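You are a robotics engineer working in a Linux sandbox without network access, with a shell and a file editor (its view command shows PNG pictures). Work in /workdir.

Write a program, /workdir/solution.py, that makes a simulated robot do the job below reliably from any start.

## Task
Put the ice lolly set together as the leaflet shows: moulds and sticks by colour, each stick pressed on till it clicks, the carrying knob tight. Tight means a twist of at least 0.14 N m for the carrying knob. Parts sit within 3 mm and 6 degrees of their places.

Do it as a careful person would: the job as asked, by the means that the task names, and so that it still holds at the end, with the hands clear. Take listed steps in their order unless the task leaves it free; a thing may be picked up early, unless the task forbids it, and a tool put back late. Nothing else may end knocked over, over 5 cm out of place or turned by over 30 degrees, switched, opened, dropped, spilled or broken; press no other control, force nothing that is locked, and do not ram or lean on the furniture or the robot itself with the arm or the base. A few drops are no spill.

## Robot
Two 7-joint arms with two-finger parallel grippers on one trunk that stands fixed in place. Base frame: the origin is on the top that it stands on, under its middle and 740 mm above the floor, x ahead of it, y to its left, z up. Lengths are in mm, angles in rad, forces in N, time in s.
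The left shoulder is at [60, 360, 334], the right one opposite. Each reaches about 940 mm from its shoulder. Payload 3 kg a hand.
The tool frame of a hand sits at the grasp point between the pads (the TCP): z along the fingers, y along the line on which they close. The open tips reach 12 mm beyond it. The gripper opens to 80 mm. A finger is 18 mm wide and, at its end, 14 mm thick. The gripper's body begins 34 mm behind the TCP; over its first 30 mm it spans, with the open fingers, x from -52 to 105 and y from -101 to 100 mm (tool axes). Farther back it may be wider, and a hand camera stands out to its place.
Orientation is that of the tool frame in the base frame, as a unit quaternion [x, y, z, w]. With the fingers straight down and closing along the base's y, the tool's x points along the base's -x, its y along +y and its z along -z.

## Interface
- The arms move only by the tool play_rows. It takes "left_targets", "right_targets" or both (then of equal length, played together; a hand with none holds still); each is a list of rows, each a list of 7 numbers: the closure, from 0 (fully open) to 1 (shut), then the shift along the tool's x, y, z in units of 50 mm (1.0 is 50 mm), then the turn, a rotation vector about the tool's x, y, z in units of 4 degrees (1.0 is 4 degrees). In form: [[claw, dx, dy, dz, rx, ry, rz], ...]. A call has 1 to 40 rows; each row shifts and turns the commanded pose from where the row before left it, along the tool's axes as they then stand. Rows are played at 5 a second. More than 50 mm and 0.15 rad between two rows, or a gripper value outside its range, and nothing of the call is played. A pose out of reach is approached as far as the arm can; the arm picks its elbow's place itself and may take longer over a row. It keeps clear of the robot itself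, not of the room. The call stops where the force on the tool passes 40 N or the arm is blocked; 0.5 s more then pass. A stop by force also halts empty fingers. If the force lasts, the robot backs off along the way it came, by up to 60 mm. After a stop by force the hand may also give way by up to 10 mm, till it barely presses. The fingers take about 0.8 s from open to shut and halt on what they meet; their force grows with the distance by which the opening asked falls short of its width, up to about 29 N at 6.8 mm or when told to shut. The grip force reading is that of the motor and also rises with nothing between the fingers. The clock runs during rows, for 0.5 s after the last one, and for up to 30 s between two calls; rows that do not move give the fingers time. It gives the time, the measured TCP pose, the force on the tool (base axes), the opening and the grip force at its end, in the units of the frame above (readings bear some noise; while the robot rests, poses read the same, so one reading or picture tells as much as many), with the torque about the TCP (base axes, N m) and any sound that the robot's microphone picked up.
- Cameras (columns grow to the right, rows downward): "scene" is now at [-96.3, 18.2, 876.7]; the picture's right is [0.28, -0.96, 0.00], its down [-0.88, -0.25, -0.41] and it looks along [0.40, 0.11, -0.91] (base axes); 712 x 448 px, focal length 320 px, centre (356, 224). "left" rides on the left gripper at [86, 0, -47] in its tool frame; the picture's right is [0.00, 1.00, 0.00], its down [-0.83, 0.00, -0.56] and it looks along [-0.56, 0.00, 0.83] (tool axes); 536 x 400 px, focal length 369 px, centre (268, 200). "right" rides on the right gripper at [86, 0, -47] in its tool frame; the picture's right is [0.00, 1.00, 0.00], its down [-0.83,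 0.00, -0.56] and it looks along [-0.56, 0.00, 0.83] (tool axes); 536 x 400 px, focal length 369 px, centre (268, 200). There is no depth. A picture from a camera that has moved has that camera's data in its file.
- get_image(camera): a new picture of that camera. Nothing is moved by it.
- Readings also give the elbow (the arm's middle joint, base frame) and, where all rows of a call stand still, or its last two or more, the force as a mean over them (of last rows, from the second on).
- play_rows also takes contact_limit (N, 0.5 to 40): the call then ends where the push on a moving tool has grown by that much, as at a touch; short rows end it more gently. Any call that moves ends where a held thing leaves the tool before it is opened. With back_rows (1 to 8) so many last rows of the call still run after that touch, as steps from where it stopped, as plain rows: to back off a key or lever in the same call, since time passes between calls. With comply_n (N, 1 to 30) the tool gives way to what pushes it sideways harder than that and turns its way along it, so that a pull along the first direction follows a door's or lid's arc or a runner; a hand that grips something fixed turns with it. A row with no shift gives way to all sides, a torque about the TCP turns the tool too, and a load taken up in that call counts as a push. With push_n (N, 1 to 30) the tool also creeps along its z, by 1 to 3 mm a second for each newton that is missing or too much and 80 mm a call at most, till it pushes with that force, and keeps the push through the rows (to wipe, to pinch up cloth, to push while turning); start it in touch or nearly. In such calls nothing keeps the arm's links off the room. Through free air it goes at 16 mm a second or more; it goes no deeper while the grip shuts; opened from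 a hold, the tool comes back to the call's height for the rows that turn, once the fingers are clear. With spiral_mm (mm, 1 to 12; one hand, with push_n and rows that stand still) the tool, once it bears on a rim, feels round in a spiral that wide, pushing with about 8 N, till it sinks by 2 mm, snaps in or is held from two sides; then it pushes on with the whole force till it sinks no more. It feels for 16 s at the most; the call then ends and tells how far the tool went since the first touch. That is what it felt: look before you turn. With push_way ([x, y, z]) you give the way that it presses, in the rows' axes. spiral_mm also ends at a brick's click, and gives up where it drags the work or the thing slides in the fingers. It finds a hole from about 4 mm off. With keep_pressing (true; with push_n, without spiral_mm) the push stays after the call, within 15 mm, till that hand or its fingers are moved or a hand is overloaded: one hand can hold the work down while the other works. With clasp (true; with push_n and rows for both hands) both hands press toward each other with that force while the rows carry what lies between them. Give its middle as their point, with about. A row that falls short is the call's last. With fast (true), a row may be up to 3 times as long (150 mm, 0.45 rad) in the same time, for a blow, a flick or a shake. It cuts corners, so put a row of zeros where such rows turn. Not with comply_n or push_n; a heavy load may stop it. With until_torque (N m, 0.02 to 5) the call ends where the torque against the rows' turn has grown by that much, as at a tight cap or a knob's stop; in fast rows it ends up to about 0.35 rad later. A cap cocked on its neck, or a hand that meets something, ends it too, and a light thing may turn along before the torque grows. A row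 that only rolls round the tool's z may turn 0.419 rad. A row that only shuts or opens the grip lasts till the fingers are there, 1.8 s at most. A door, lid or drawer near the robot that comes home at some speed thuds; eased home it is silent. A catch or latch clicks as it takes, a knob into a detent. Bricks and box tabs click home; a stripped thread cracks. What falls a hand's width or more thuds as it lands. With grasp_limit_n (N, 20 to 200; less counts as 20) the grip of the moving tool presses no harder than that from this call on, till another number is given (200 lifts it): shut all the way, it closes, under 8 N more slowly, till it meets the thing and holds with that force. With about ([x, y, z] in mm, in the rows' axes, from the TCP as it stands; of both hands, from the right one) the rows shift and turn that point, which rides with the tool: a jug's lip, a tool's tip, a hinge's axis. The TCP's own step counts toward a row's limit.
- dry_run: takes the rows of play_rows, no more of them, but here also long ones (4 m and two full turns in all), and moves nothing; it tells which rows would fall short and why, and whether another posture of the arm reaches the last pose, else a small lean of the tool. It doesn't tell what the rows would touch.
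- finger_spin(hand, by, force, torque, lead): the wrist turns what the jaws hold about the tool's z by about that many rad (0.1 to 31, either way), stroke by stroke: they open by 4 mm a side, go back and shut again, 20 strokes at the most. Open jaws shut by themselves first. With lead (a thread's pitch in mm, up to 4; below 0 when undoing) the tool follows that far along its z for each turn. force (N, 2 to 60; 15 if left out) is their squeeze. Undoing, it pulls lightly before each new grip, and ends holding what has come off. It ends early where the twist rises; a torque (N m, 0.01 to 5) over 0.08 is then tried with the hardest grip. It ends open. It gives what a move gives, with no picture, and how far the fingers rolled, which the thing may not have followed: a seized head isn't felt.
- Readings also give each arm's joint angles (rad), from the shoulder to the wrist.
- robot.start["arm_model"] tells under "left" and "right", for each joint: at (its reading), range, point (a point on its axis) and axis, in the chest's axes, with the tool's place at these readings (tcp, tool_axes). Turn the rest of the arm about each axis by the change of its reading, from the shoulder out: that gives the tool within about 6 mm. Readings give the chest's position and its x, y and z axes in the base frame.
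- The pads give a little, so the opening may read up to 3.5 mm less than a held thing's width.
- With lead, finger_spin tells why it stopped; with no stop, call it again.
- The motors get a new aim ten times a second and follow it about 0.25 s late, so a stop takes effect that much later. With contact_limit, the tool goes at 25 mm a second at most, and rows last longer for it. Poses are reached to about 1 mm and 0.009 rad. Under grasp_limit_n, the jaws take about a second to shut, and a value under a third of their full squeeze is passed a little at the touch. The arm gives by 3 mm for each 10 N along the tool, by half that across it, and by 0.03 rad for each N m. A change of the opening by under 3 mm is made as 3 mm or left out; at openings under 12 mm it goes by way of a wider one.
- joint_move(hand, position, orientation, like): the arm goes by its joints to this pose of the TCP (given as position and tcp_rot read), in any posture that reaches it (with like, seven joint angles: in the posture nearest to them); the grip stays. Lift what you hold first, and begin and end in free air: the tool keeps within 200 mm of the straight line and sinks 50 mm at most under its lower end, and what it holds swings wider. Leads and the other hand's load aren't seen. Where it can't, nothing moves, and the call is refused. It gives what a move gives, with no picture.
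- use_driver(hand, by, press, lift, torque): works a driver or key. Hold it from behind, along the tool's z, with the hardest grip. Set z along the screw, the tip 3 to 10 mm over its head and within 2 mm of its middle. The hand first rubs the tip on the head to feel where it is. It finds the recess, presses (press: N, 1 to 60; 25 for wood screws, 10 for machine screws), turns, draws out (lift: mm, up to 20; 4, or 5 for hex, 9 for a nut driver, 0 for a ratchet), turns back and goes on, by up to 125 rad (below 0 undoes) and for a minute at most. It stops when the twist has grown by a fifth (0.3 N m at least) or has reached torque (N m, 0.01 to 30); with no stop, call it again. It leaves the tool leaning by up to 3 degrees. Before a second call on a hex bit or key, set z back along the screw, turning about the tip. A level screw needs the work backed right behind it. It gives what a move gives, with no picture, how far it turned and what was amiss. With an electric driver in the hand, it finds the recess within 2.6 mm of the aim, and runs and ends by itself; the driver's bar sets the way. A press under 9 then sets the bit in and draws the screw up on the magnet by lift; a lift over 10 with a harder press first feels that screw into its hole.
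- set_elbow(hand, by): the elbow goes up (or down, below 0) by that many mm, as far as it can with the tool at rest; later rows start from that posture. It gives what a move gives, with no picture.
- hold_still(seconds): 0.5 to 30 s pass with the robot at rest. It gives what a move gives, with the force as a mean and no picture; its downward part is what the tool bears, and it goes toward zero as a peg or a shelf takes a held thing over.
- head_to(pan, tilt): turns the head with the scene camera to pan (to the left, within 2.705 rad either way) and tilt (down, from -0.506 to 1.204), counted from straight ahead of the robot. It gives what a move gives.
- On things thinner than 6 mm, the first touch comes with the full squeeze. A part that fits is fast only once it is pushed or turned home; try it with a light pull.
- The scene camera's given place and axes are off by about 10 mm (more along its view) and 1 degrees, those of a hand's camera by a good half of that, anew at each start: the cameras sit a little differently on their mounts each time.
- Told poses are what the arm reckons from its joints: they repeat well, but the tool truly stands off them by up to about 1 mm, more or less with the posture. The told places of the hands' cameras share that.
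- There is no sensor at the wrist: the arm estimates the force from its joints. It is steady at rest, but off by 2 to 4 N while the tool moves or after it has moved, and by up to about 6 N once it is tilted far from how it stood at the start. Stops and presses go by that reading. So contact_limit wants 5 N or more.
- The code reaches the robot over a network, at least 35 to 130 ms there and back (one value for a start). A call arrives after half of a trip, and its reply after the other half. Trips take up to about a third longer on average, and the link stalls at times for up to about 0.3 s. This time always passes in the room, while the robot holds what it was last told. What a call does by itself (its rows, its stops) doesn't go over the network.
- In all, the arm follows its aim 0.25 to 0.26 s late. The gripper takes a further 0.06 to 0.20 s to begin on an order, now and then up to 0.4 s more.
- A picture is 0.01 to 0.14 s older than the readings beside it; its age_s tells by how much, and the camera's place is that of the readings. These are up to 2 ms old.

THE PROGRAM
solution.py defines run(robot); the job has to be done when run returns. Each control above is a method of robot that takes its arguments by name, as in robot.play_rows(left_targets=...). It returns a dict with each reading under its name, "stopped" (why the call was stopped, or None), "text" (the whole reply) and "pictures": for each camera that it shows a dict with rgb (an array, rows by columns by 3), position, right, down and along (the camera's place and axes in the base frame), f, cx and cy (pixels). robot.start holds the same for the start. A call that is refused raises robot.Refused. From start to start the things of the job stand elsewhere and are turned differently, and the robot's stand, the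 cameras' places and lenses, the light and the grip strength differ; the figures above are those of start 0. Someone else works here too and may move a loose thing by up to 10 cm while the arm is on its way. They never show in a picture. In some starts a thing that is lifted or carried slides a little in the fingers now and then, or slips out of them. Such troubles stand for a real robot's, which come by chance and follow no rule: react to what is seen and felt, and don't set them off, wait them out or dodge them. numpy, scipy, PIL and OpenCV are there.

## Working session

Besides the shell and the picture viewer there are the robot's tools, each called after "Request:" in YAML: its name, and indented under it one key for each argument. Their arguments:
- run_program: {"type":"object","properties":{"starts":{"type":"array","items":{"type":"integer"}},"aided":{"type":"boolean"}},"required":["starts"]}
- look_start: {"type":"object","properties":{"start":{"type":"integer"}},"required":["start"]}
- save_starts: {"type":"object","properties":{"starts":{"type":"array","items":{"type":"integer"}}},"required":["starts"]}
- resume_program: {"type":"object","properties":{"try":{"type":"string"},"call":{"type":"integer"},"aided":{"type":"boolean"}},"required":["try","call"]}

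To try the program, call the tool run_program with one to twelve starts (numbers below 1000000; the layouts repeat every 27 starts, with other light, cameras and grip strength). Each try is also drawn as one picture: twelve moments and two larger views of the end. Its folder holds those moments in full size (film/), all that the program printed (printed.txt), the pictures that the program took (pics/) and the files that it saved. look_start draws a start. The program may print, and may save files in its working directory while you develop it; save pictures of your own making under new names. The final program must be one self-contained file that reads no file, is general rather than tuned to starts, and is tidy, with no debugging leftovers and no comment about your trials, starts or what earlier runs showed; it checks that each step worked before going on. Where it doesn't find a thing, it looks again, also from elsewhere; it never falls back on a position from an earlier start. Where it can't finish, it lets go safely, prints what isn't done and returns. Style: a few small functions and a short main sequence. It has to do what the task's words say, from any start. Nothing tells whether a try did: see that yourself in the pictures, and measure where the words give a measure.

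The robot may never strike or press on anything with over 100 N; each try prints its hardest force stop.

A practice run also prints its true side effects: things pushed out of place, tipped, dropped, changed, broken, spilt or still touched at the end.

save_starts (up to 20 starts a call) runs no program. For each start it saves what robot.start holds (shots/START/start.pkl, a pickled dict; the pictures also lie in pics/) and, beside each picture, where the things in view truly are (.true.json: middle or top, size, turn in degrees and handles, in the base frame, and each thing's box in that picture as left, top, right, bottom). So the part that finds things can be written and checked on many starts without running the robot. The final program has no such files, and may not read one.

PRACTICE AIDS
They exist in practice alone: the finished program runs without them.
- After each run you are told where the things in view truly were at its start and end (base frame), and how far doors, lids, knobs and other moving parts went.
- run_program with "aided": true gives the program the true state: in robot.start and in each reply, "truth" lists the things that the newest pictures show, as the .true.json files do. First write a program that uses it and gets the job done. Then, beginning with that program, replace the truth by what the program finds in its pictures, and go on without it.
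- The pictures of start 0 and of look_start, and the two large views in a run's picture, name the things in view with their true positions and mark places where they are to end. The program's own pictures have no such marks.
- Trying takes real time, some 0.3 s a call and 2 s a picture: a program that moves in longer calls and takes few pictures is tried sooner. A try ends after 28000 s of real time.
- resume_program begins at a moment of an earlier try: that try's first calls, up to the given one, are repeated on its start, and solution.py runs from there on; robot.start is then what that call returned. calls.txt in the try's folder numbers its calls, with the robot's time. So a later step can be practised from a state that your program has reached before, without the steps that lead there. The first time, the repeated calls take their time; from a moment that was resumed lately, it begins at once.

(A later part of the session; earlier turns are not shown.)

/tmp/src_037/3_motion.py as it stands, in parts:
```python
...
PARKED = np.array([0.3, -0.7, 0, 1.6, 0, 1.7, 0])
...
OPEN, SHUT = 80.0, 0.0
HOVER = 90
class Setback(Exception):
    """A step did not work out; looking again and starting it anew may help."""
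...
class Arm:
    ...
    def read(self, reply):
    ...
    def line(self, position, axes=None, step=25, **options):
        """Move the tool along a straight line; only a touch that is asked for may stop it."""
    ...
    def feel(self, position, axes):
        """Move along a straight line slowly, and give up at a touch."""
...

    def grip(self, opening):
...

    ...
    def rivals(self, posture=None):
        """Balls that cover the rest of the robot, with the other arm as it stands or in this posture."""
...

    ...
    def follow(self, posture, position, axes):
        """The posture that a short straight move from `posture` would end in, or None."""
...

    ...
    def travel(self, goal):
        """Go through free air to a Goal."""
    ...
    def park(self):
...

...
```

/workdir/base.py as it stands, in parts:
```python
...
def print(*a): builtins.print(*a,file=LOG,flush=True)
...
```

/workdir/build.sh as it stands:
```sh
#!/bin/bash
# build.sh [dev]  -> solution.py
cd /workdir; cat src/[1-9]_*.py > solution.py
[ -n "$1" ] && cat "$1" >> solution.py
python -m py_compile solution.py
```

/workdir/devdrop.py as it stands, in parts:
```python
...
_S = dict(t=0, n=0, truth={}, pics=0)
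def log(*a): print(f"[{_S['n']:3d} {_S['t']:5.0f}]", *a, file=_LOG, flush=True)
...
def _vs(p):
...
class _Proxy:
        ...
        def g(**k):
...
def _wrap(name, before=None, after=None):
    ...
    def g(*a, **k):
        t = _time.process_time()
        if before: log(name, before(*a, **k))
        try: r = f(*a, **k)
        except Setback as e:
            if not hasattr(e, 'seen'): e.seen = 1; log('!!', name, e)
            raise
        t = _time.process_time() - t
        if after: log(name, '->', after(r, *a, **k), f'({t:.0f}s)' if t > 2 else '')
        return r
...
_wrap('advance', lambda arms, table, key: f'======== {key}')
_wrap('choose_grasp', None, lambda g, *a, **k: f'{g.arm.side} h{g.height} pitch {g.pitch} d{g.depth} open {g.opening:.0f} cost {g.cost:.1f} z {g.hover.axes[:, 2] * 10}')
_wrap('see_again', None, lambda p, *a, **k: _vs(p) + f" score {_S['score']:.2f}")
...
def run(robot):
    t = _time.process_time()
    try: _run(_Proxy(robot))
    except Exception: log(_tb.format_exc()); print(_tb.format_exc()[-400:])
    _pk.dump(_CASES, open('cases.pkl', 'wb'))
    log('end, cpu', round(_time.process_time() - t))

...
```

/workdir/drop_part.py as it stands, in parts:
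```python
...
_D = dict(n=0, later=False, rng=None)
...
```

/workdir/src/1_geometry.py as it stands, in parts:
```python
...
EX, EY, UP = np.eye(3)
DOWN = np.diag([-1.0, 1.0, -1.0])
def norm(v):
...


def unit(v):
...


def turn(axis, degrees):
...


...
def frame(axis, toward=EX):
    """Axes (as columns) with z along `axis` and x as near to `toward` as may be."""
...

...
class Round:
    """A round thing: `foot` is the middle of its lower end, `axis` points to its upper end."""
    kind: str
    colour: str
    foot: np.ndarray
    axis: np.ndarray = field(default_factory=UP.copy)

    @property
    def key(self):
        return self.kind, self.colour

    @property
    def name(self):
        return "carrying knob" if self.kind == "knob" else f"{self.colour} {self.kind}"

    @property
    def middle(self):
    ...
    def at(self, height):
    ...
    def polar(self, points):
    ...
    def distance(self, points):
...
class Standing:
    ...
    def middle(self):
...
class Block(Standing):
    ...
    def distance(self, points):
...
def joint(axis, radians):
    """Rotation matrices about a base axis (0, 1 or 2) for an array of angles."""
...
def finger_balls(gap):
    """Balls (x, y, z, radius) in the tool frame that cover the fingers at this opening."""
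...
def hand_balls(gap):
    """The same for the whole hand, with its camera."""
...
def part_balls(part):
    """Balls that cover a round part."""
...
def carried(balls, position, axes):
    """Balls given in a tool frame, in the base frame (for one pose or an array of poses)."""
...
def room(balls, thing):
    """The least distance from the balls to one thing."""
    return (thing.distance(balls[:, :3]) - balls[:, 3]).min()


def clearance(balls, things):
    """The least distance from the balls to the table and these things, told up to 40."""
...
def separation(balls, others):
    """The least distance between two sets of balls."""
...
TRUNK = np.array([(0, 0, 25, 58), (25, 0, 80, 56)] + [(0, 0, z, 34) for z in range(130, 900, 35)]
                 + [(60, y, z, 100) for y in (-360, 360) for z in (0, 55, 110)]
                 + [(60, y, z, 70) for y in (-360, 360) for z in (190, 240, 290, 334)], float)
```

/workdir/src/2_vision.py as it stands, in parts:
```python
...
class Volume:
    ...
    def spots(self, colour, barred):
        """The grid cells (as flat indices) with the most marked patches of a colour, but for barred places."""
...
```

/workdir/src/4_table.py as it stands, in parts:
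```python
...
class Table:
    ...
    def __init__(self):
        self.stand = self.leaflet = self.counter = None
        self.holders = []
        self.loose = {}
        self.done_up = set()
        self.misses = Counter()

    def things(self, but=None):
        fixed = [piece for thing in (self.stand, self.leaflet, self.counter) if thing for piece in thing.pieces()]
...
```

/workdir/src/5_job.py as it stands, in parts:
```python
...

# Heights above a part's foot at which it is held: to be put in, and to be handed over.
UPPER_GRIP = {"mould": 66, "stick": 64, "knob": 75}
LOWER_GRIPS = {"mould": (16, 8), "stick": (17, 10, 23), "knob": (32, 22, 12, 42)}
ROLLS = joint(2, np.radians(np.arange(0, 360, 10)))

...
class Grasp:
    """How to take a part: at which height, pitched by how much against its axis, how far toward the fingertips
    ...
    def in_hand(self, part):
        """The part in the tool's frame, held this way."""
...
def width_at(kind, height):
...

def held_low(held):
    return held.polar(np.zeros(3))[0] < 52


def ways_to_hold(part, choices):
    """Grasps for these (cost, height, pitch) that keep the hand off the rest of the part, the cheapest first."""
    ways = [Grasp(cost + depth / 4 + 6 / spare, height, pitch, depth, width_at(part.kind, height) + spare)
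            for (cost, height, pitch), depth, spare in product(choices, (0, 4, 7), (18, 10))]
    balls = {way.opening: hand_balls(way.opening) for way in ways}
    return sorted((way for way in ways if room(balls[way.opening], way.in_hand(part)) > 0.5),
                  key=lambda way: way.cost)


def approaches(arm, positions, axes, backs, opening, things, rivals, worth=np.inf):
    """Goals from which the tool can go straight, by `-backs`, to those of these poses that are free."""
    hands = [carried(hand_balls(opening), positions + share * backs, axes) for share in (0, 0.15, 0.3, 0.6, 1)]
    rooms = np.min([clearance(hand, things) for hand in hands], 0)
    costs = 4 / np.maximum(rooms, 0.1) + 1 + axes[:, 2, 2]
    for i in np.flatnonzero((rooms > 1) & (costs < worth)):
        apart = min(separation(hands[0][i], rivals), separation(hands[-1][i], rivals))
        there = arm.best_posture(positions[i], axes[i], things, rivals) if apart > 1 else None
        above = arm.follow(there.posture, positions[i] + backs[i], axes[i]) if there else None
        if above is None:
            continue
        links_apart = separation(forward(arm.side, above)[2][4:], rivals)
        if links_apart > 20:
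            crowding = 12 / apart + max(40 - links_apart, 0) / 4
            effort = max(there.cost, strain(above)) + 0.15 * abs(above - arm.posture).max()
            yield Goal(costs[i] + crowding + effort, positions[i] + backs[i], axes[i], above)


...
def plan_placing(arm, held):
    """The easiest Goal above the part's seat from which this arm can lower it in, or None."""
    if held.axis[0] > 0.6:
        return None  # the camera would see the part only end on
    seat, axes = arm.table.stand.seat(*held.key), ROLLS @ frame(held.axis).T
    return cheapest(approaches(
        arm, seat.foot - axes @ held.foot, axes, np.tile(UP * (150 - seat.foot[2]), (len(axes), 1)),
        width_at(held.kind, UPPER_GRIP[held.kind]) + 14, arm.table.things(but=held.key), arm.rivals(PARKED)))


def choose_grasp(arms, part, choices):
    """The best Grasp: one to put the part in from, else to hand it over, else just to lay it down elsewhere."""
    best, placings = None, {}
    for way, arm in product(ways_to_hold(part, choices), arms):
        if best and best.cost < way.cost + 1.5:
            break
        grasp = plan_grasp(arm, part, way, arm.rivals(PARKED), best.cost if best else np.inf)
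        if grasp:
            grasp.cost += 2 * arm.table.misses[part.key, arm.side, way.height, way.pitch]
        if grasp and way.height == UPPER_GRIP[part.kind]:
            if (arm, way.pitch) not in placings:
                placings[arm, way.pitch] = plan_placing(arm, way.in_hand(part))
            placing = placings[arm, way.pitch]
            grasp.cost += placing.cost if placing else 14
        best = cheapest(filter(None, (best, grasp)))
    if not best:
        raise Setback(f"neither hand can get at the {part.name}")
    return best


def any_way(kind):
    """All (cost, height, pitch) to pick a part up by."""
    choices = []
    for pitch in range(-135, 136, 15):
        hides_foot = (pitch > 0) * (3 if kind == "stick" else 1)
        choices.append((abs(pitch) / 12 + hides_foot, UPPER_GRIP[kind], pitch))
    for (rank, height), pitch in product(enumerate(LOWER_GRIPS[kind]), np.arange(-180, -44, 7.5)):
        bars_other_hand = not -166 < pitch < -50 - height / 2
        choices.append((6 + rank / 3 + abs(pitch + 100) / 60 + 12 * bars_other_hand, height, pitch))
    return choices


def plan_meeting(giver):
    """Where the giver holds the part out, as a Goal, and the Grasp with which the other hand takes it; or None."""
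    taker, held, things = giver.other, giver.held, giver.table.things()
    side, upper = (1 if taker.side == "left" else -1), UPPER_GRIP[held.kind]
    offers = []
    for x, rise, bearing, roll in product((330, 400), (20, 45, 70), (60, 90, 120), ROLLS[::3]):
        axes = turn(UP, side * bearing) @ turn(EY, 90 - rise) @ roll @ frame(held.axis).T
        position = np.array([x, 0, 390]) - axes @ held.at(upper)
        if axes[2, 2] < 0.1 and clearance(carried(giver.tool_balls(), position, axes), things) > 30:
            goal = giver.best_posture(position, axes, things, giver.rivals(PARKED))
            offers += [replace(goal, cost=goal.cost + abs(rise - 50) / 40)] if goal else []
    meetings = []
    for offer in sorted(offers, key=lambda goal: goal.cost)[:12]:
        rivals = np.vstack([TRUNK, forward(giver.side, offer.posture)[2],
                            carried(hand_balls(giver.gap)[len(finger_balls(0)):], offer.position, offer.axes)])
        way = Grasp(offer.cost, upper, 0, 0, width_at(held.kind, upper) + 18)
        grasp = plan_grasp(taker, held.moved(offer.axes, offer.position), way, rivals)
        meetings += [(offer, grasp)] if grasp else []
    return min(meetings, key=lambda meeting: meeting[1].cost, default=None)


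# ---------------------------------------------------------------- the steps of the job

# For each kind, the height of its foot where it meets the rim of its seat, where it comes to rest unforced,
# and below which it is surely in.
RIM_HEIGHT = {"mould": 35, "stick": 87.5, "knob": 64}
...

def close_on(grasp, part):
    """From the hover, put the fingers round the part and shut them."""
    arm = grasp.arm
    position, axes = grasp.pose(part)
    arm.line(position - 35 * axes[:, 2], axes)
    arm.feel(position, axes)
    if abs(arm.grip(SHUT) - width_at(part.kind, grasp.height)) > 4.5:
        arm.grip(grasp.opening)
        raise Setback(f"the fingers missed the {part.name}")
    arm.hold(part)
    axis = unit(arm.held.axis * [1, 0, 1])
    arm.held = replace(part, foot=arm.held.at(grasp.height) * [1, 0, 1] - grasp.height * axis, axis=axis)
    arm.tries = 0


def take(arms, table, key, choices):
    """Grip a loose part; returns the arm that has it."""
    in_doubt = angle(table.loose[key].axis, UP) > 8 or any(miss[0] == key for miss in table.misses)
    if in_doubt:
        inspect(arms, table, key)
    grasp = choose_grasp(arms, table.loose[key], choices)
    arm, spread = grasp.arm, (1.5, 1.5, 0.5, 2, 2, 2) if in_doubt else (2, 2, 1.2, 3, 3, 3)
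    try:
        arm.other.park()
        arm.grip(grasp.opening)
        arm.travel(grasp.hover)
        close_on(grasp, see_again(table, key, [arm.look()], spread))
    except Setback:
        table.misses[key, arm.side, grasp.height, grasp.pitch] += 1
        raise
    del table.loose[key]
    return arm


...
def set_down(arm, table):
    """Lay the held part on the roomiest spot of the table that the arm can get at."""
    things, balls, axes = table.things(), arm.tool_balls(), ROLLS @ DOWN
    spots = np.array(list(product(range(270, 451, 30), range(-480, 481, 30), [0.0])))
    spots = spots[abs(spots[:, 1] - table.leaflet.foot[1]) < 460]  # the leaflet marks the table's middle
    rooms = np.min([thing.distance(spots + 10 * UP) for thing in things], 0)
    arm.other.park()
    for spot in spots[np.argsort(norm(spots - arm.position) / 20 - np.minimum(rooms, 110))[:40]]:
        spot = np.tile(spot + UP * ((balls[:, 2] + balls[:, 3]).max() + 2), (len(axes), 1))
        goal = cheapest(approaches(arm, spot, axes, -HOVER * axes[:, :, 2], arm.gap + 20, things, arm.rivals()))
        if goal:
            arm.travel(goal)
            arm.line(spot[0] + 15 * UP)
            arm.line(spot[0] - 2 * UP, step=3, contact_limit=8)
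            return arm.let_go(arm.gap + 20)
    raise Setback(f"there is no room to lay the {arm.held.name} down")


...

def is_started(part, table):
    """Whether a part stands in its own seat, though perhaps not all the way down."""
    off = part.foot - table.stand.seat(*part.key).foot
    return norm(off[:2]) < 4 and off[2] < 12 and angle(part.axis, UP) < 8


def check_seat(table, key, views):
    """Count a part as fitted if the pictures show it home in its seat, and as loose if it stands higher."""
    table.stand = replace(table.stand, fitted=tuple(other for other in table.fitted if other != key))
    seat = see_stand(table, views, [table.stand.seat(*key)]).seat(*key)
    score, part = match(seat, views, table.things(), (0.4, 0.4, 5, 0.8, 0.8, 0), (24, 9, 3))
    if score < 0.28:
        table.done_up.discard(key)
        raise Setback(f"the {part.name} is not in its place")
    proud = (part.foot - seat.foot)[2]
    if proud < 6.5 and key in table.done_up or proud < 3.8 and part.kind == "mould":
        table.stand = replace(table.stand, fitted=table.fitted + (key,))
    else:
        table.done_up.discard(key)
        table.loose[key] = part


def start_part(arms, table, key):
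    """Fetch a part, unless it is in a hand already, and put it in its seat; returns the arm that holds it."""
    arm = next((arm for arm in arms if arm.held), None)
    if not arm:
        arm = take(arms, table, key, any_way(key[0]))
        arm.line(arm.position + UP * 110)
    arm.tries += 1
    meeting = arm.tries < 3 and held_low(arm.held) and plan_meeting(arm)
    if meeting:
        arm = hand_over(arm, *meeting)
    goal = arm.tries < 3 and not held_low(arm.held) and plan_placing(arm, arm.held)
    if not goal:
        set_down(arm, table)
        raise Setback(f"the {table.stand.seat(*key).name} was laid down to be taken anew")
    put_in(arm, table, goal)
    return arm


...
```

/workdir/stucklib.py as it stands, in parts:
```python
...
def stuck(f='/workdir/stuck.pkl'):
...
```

```bash
cd /workdir; python - <<'E'
p='src/5_job.py'; s=open(p).read()
s=s.replace('''# Heights above a part's foot at which it is held: to be put in, and to be handed over.
UPPER_GRIP = {"mould": 66, "stick": 64, "knob": 75}
LOWER_GRIPS = {"mould": (16, 8), "stick": (17, 10, 23), "knob": (32, 22, 12, 42)}
''','''# Heights above a part's foot at which it is held: to be put in, to be handed over, or only to be laid elsewhere.
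UPPER_GRIP = {"mould": 66, "stick": 64, "knob": 75}
LOWER_GRIPS = {"mould": (16, 8), "stick": (17, 10, 23), "knob": (32, 22, 12, 42)}
SPARE_GRIPS = {"mould": (8, 16, 39, 60, 72), "stick": (6, 17, 44, 60, 72), "knob": (6, 22, 48, 70, 78)}
''')
s=s.replace('''def held_low(held):
    return held.polar(np.zeros(3))[0] < 52
''','''def grip_height(held):
    return held.polar(np.zeros(3))[0]
''')
a=s.index('    ways = [Grasp(cost + depth / 4'); b=s.index('def approaches')
s=s[:a]+'''    ways = [Grasp(cost + shallow + snug, height, pitch, depth, width_at(part.kind, height) + spare)
            for (cost, height, pitch), (depth, shallow), (spare, snug)
            in product(choices, {0: 0, 4: 1, 7: 1.75, 10: 14}.items(), {18: 0.3, 10: 0.6, 6: 12}.items())]
    return (way for way in sorted(ways, key=lambda way: way.cost)
            if room(hand_balls(way.opening), way.in_hand(part)) > 0.5)


'''+s[b:]
s=s.replace('''    hands = [carried(hand_balls(opening), positions + share * backs, axes) for share in (0, 0.15, 0.3, 0.6, 1)]
''','''    hands = [carried(hand_balls(opening), positions + share * backs, axes) for share in (0, 0.15, 0.3, 0.6, 1)]
''')
s=s.replace('''    if held.axis[0] > 0.6:
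        return None  # the camera would see the part only end on
''','''    if grip_height(held) < 56 or held.axis[0] > 0.6:
        return None  # the fingers would be in the way, or the camera would see the part only end on
''')
s=s.replace('''to lay it down elsewhere."""
    best, placings = None, {}
    for way, arm in product(ways_to_hold(part, choices), arms):
''','''to lay it down elsewhere; or None."""
    best, placings = None, {}
    for way, arm in ((way, arm) for way in ways_to_hold(part, choices) for arm in arms):
''')
s=s.replace('''    if not best:
        raise Setback(f"neither hand can get at the {part.name}")
    return best
''','''    return best
''')
s=s.replace('''+ 12 * bars_other_hand, height, pitch))
    return choices
''','''+ 12 * bars_other_hand, height, pitch))
    return choices + [(22, height, pitch) for height, pitch in product(SPARE_GRIPS[kind], range(-180, 180, 15))]
''')
s=s.replace('''    side, upper = (1 if taker.side == "left" else -1), UPPER_GRIP[held.kind]
''','''    if grip_height(held) > max(LOWER_GRIPS[held.kind]) + 9:
        return None
    side, upper = (1 if taker.side == "left" else -1), UPPER_GRIP[held.kind]
''')
s=s.replace('''    meeting = arm.tries < 3 and held_low(arm.held) and plan_meeting(arm)''','''    meeting = arm.tries < 3 and plan_meeting(arm)''')
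s=s.replace('''    goal = arm.tries < 3 and not held_low(arm.held) and plan_placing(arm, arm.held)''','''    goal = arm.tries < 3 and plan_placing(arm, arm.held)''')
s=s.replace('''

# ---------------------------------------------------------------- the steps of the job
''','''

def hand_room(opening, positions, axes, things):
    """The room that a hand has at each of these poses, from the things and from the robot's trunk."""
    hands = carried(hand_balls(opening), positions, axes)
    return np.minimum(clearance(hands, things), separation(hands, TRUNK))


def ways_out(part, table):
    """(bearing, shift) by which a part can slide unhindered; first those to where a hand has most room over it."""
    things, balls, ways = table.things(but=part.key), part_balls(part) + [0, 0, 2, 0], []
    for bearing, length in product(range(0, 360, 15), (35, 70, 110)):
        shift = turn(UP, bearing) @ EX * length
        path = carried(balls, np.linspace(shift / 4, shift, 8), np.eye(3))
        if table.is_well_on(part.middle + shift) and clearance(path, things).min() > -2:
            rooms = hand_room(60, part.middle + shift + 14 * UP, ROLLS[::3] @ DOWN, things)
            ways.append((length / 25 - rooms.clip(max=12).mean() + 4 * table.misses[part.key, bearing], bearing, shift))
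    return [way[1:] for way in sorted(ways, key=lambda way: way[0])]


def plan_push(arm, part, shift):
    """A Goal from which the shut fingers can go down behind a part and push it by this shift, or None."""
    things = arm.table.things(but=part.key)
    leans = [np.eye(3)] + [turn(roll @ EX, lean) for roll in ROLLS[::6] for lean in (18, 36)]
    axes = np.vstack([lean @ ROLLS[::3] @ DOWN for lean in leans])
    for height in (38, 14, 64):
        starts = part.at(height) - 10 * axes[:, :, 2]
        for _ in range(22):
            starts -= 3 * np.outer(room(carried(hand_balls(SHUT), starts, axes), part) < 0, unit(shift))
        free = np.all([hand_room(SHUT, starts + share * shift, axes, things) > 1 for share in (0, 0.3, 0.6, 1)], 0)
        goals = approaches(arm, starts[free], axes[free], -HOVER * axes[free, :, 2], SHUT, things, arm.rivals(PARKED))
        for goal in sorted(goals, key=lambda goal: goal.cost):
            if arm.follow(goal.posture, goal.position + HOVER * goal.axes[:, 2] + shift, goal.axes) is not None:
                return goal
    return None


# ---------------------------------------------------------------- the steps of the job
''')
s=s.replace('''def take(arms, table, key, choices):''','''def push_out(arms, table, part):
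    """Push a part that is hemmed in toward open table."""
    for (bearing, shift), arm in product(ways_out(part, table)[:20], arms):
        goal = plan_push(arm, part, shift)
        if goal:
            table.misses[part.key, bearing] += 1
            arm.other.park()
            arm.grip(SHUT)
            arm.travel(goal)
            arm.feel(goal.position + HOVER * goal.axes[:, 2], goal.axes)
            arm.feel(arm.position + shift, goal.axes)
            return arm.line(arm.position - HOVER * goal.axes[:, 2])


def take(arms, table, key, choices):''')
s=s.replace('''    grasp = choose_grasp(arms, table.loose[key], choices)
''','''    part = table.loose[key]
    grasp = choose_grasp(arms, part, choices)
    if not grasp:
        if not is_started(part, table):
            push_out(arms, table, part)
        raise Setback(f"neither hand could get at the {part.name} where it lay")
''')
s=s.replace('''    spots = spots[abs(spots[:, 1] - table.leaflet.foot[1]) < 460]  # the leaflet marks the table's middle
''','''    spots = spots[table.is_well_on(spots)]
''')
# is_started ahead of its first use
a=s.index('def is_started'); b=s.index('def check_seat'); f=s[a:b]; s=s[:a]+s[b:]
s=s.replace('def close_on(',f+'def close_on(')
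open(p,'w').write(s)
p='src/4_table.py'; s=open(p).read()
s=s.replace('''    @property
    def fitted(self):''','''    def is_well_on(self, points):
        """Whether points are well away from the table's edges; the leaflet marks its middle."""
        return (abs(points[..., 1] - self.leaflet.foot[1]) < 460) & (points[..., 0] > 100)

    @property
    def fitted(self):''')
open(p,'w').write(s)
p='src/1_geometry.py'; s=open(p).read()
s=s.replace("    return (thing.distance(balls[:, :3]) - balls[:, 3]).min()","    return (thing.distance(balls[..., :3]) - balls[..., 3]).min(-1)")
open(p,'w').write(s)
E
cat > /tmp/s2.py <<'E'
exec(open('/workdir/stucklib.py').read())
for d,p,arms,tb in list(stuck(*sys.argv[2:]))[int(sys.argv[1])::2]:
    t=time.time();g=choose_grasp(arms,p,any_way(p.kind))
    print(d,p.name,g and f'{g.arm.side} h{g.height} p{g.pitch} d{g.depth} open {g.opening:.0f} cost {g.cost:.1f}',f'{time.time()-t:.0f}s',flush=True)
    t=time.time();W=ways_out(p,tb);r=None
    for i,((b,s),arm) in enumerate(product(W[:20],arms)):
        r=plan_push(arm,p,s)
        if r: break
    print('    push',len(W),r and (i//2,b,round(norm(s)),arm.side,r.axes[:,2],round(r.cost,1)),f'{time.time()-t:.0f}s',flush=True)
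E
(python /tmp/s2.py 0 > /tmp/r1.txt 2>&1 &  python /tmp/s2.py 1 > /tmp/r2.txt 2>&1; wait); cat /tmp/r1.txt /tmp/r2.txt | cut -c1-200
```

```text
038_start28 purple mould left h66 p-60 d10 open 47 cost 23.8 10s
    push 2 (0, 150, 35, 'left', array([ 0.,  0., -1.]), np.float64(1.3)) 1s
038_start36 yellow stick None 32s
    push 6 (0, 270, 110, 'left', array([ 0.,  0., -1.]), np.float64(0.8)) 0s
038_start42 yellow mould None 24s
    push 43 (13, 255, 35, 'left', array([-0.51, -0.29, -0.81]), np.float64(6.9)) 16s
038_start48 yellow mould right h39 p-75 d10 open 48 cost 46.2 26s
    push 30 (9, 90, 110, 'right', array([ 0.,  0., -1.]), np.float64(5.8)) 13s
038_start33 carrying knob None 48s
    push 19 None 25s
038_start38 purple mould left h8 p-82.5 d10 open 34 cost 24.5 12s
    push 35 (3, 210, 70, 'left', array([ 0.  ,  0.31, -0.95]), np.float64(1.9)) 4s
038_start45 blue mould right h66 p-45 d10 open 47 cost 21.5 8s
    push 29 (0, 60, 35, 'left', array([ 0.,  0., -1.]), np.float64(1.9)) 0s
038_start50 carrying knob None 35s
    push 2 None 3s
```

```bash
cd /workdir; python - <<'E'
p='src/5_job.py'; s=open(p).read()
s=s.replace('''        for _ in range(22):
            starts -= 3 * np.outer(room(carried(hand_balls(SHUT), starts, axes), part) < 0, unit(shift))
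''','''        for _ in range(30):  # back out, till the fingers would only graze the part
            starts -= 2 * np.outer(room(carried(hand_balls(SHUT), starts, axes), part) < -4, unit(shift))
''')
s=s.replace("ways_out(part, table)[:20]","ways_out(part, table)[:30]")
open(p,'w').write(s)
E
cat > /tmp/s3.py <<'E'
exec(open('/workdir/stucklib.py').read())
for d,p,arms,tb in stuck():
    t=time.time();W=ways_out(p,tb);r=None
    for i,((b,s),arm) in enumerate(product(W[:30],arms)):
        r=plan_push(arm,p,s)
        if r: break
    print(d,'push',len(W),r and (i//2,b,round(norm(s)),arm.side,r.axes[:,2],round(r.cost,1)),f'{time.time()-t:.0f}s',flush=True)
things=tb.things(but=p.key);res=[]
for h,pitch,depth,spare in product((72,78,80),range(-45,46,15),(0,4,7,10),(6,10)):
    w=Grasp(0,h,pitch,depth,38+spare);B=hand_balls(w.opening)
    axes=frame(-p.axis)@joint(2,np.radians(np.arange(0,360,2.5)))@turn(EY,pitch);pos=p.at(h)-depth*axes[:,:,2]
    r=np.min([clearance(carried(B,pos-s*axes[:,:,2],axes),things) for s in (0,14,30,90)],0);i=r.argmax()
    res.append((r[i],h,pitch,depth,spare,i*2.5,min((min(room(carried(B,pos[i]-s*axes[i,:,2],axes[i]),t) for s in(0,14,30)),t.kind,getattr(t,'colour','')) for t in things)))
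for x in sorted(res)[::-1][:4]: print(x)
E
python /tmp/s3.py | cut -c1-200
```

```text
038_start28 push 2 (0, 150, 35, 'left', array([-0.  , -0.31, -0.95]), np.float64(4.4)) 1s
038_start33 push 19 None 28s
038_start36 push 6 (0, 270, 110, 'left', array([ 0.,  0., -1.]), np.float64(0.8)) 0s
038_start38 push 35 (0, 255, 35, 'left', array([ 0.,  0., -1.]), np.float64(2.5)) 1s
038_start42 push 43 None 41s
038_start45 push 29 (0, 60, 35, 'left', array([ 0.,  0., -1.]), np.float64(1.9)) 0s
038_start48 push 30 (9, 90, 110, 'right', array([ 0.,  0., -1.]), np.float64(6.3)) 14s
038_start50 push 2 None 4s
(np.float64(1.7720189726591968), 80, 30, 10, 10, np.float64(135.0), (np.float64(1.7720189726591968), 'stick', 'white'))
(np.float64(1.7720189726591968), 80, -30, 10, 10, np.float64(152.5), (np.float64(1.7720189726591968), 'stick', 'purple'))
(np.float64(1.4653951681280537), 80, 30, 10, 6, np.float64(135.0), (np.float64(1.4653951681280537), 'stick', 'purple'))
(np.float64(1.4653951681280537), 80, -30, 10, 6, np.float64(315.0), (np.float64(1.4653951681280537), 'stick', 'purple'))
```

```bash
cd /workdir; python - <<'E'
p='src/5_job.py'; s=open(p).read()
a=s.index('def plan_push'); b=s.index('# ---------------------------------------------------------------- the steps of the job')
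s=s[:a]+'''def plan_push(arms, part, shift, random):
    """An arm, and a Goal from which its shut fingers can go down behind a part and push it so far; or None."""
    things, fingers, count = arms[0].table.things(but=part.key), finger_balls(SHUT), 900
    headings, bearings = random.uniform(0, 2 * np.pi, (2, count))
    axes = joint(2, bearings) @ joint(1, random.uniform(0, 0.9, count)) @ joint(2, headings) @ DOWN
    starts = part.at(random.uniform(6, 72, (count, 1))) + UP * random.uniform(0, 8, (count, 1)) - 10 * axes[:, :, 2]
    touches = room(carried(fingers, starts, axes), part) < -4
    starts, axes = starts[touches], axes[touches]
    for _ in range(20):  # back out, till the fingers would only graze the part
        starts -= 3 * np.outer(room(carried(fingers, starts, axes), part) < -4, unit(shift))
    for share in (0, 1, 0.3, 0.6):
        free = hand_room(SHUT, starts + share * shift, axes, things) > 1
        starts, axes = starts[free], axes[free]
    for arm in arms:
        goals = approaches(arm, starts, axes, -HOVER * axes[:, :, 2], SHUT, things, arm.rivals(PARKED))
        for goal in sorted(goals, key=lambda goal: goal.cost):
            if arm.follow(goal.posture, goal.position + HOVER * goal.axes[:, 2] + shift, goal.axes) is not None:
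                return arm, goal
    return None


'''+s[b:]
a=s.index('def push_out'); b=s.index('def take(')
s=s[:a]+'''def push_out(arms, table, part):
    """Push a part that is hemmed in toward open table, if there is a way."""
    for bearing, shift in ways_out(part, table):
        push = plan_push(arms, part, shift, table.random)
        if push:
            arm, goal = push
            table.misses[part.key, bearing] += 1
            arm.other.park()
            arm.grip(SHUT)
            arm.travel(goal)
            arm.feel(goal.position + HOVER * goal.axes[:, 2], goal.axes)
            arm.feel(arm.position + shift, goal.axes)
            return arm.line(arm.position - HOVER * goal.axes[:, 2])


'''+s[b:]
s=s.replace('"knob": (6, 22, 48, 70, 78)','"knob": (6, 22, 48, 70, 80)')
open(p,'w').write(s)
p='src/4_table.py'; s=open(p).read()
s=s.replace('''        self.misses = Counter()
''','''        self.misses = Counter()
        self.random = np.random.default_rng(0)
''')
open(p,'w').write(s)
E
cat > /tmp/s3.py <<'E'
exec(open('/workdir/stucklib.py').read())
for d,p,arms,tb in list(stuck(*sys.argv[2:]))[int(sys.argv[1])::2]:
    t=time.time();W=ways_out(p,tb);r=None
    for i,(b,s) in enumerate(W):
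        r=plan_push(arms,p,s,tb.random)
        if r: break
    print(d,'push',len(W),r and (i,b,round(norm(s)),r[0].side,r[1].axes[:,2],round(r[1].cost,1)),f'{time.time()-t:.0f}s',flush=True)
E
(python /tmp/s3.py 0 > /tmp/r1.txt 2>&1 &  python /tmp/s3.py 1 > /tmp/r2.txt 2>&1; wait); cat /tmp/r1.txt /tmp/r2.txt | cut -c1-200
```

```text
038_start28 push 2 (0, 150, 35, 'left', array([-0.22,  0.22, -0.95]), np.float64(0.9)) 1s
038_start36 push 6 (0, 270, 110, 'left', array([-0.01, -0.01, -1.  ]), np.float64(0.9)) 1s
038_start42 push 43 None 18s
038_start48 push 30 (0, 60, 110, 'left', array([-0.17, -0.25, -0.95]), np.float64(11.9)) 1s
038_start33 push 19 (18, 75, 35, 'left', array([-0.06,  0.36, -0.93]), np.float64(0.9)) 12s
038_start38 push 35 (0, 255, 35, 'left', array([-0.01,  0.  , -1.  ]), np.float64(1.4)) 1s
038_start45 push 29 (0, 60, 35, 'left', array([-0.02,  0.15, -0.99]), np.float64(0.9)) 1s
038_start50 push 2 None 1s
```

```bash
cd /workdir; python - <<'E'
s=open('drop_part.py').read()
s+='''
_print, _SB = print, []
def print(text):
    if text.startswith('setback'):
        _SB.append(text[9:]); log('##', text)
        if len(_SB) > 5 and len(set(_SB[-6:])) == 1 or _D.get('nopush', 0) > 1: raise RuntimeError('stuck: ' + _SB[-1])
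    else: _print(text[:60], '| drops', _D['n'], 'setbacks', len(_SB))
_push0 = push_out
def push_out(arms, table, part):
    n = _S['n']; log('push_out', _vs(part)); _push0(arms, table, part)
    _D['nopush'] = _D.get('nopush', 0) + 1 if n == _S['n'] else 0
_wrap('plan_push', None, lambda r, a, p, s, _: r and f'{r[0].side} {s} z {r[1].axes[:, 2] * 10}')
'''
open('drop_part.py','w').write(s)
s=open('devlog.py').read()
s=s.replace("lambda g, *a, **k: f'{g.arm.side} h","lambda g, *a, **k: g and f'{g.arm.side} h").replace("print(_tb.format_exc()[-400:])","print('CRASH ' + _tb.format_exc().splitlines()[-1])")
s=s.replace("        if after: log(name","        if after and (r is not None or name != 'plan_push'): log(name")
open('devlog.py','w').write(s)
E
cat devlog.py drop_part.py > devdrop.py; ./build.sh devdrop.py
```

```text
(no output)
```

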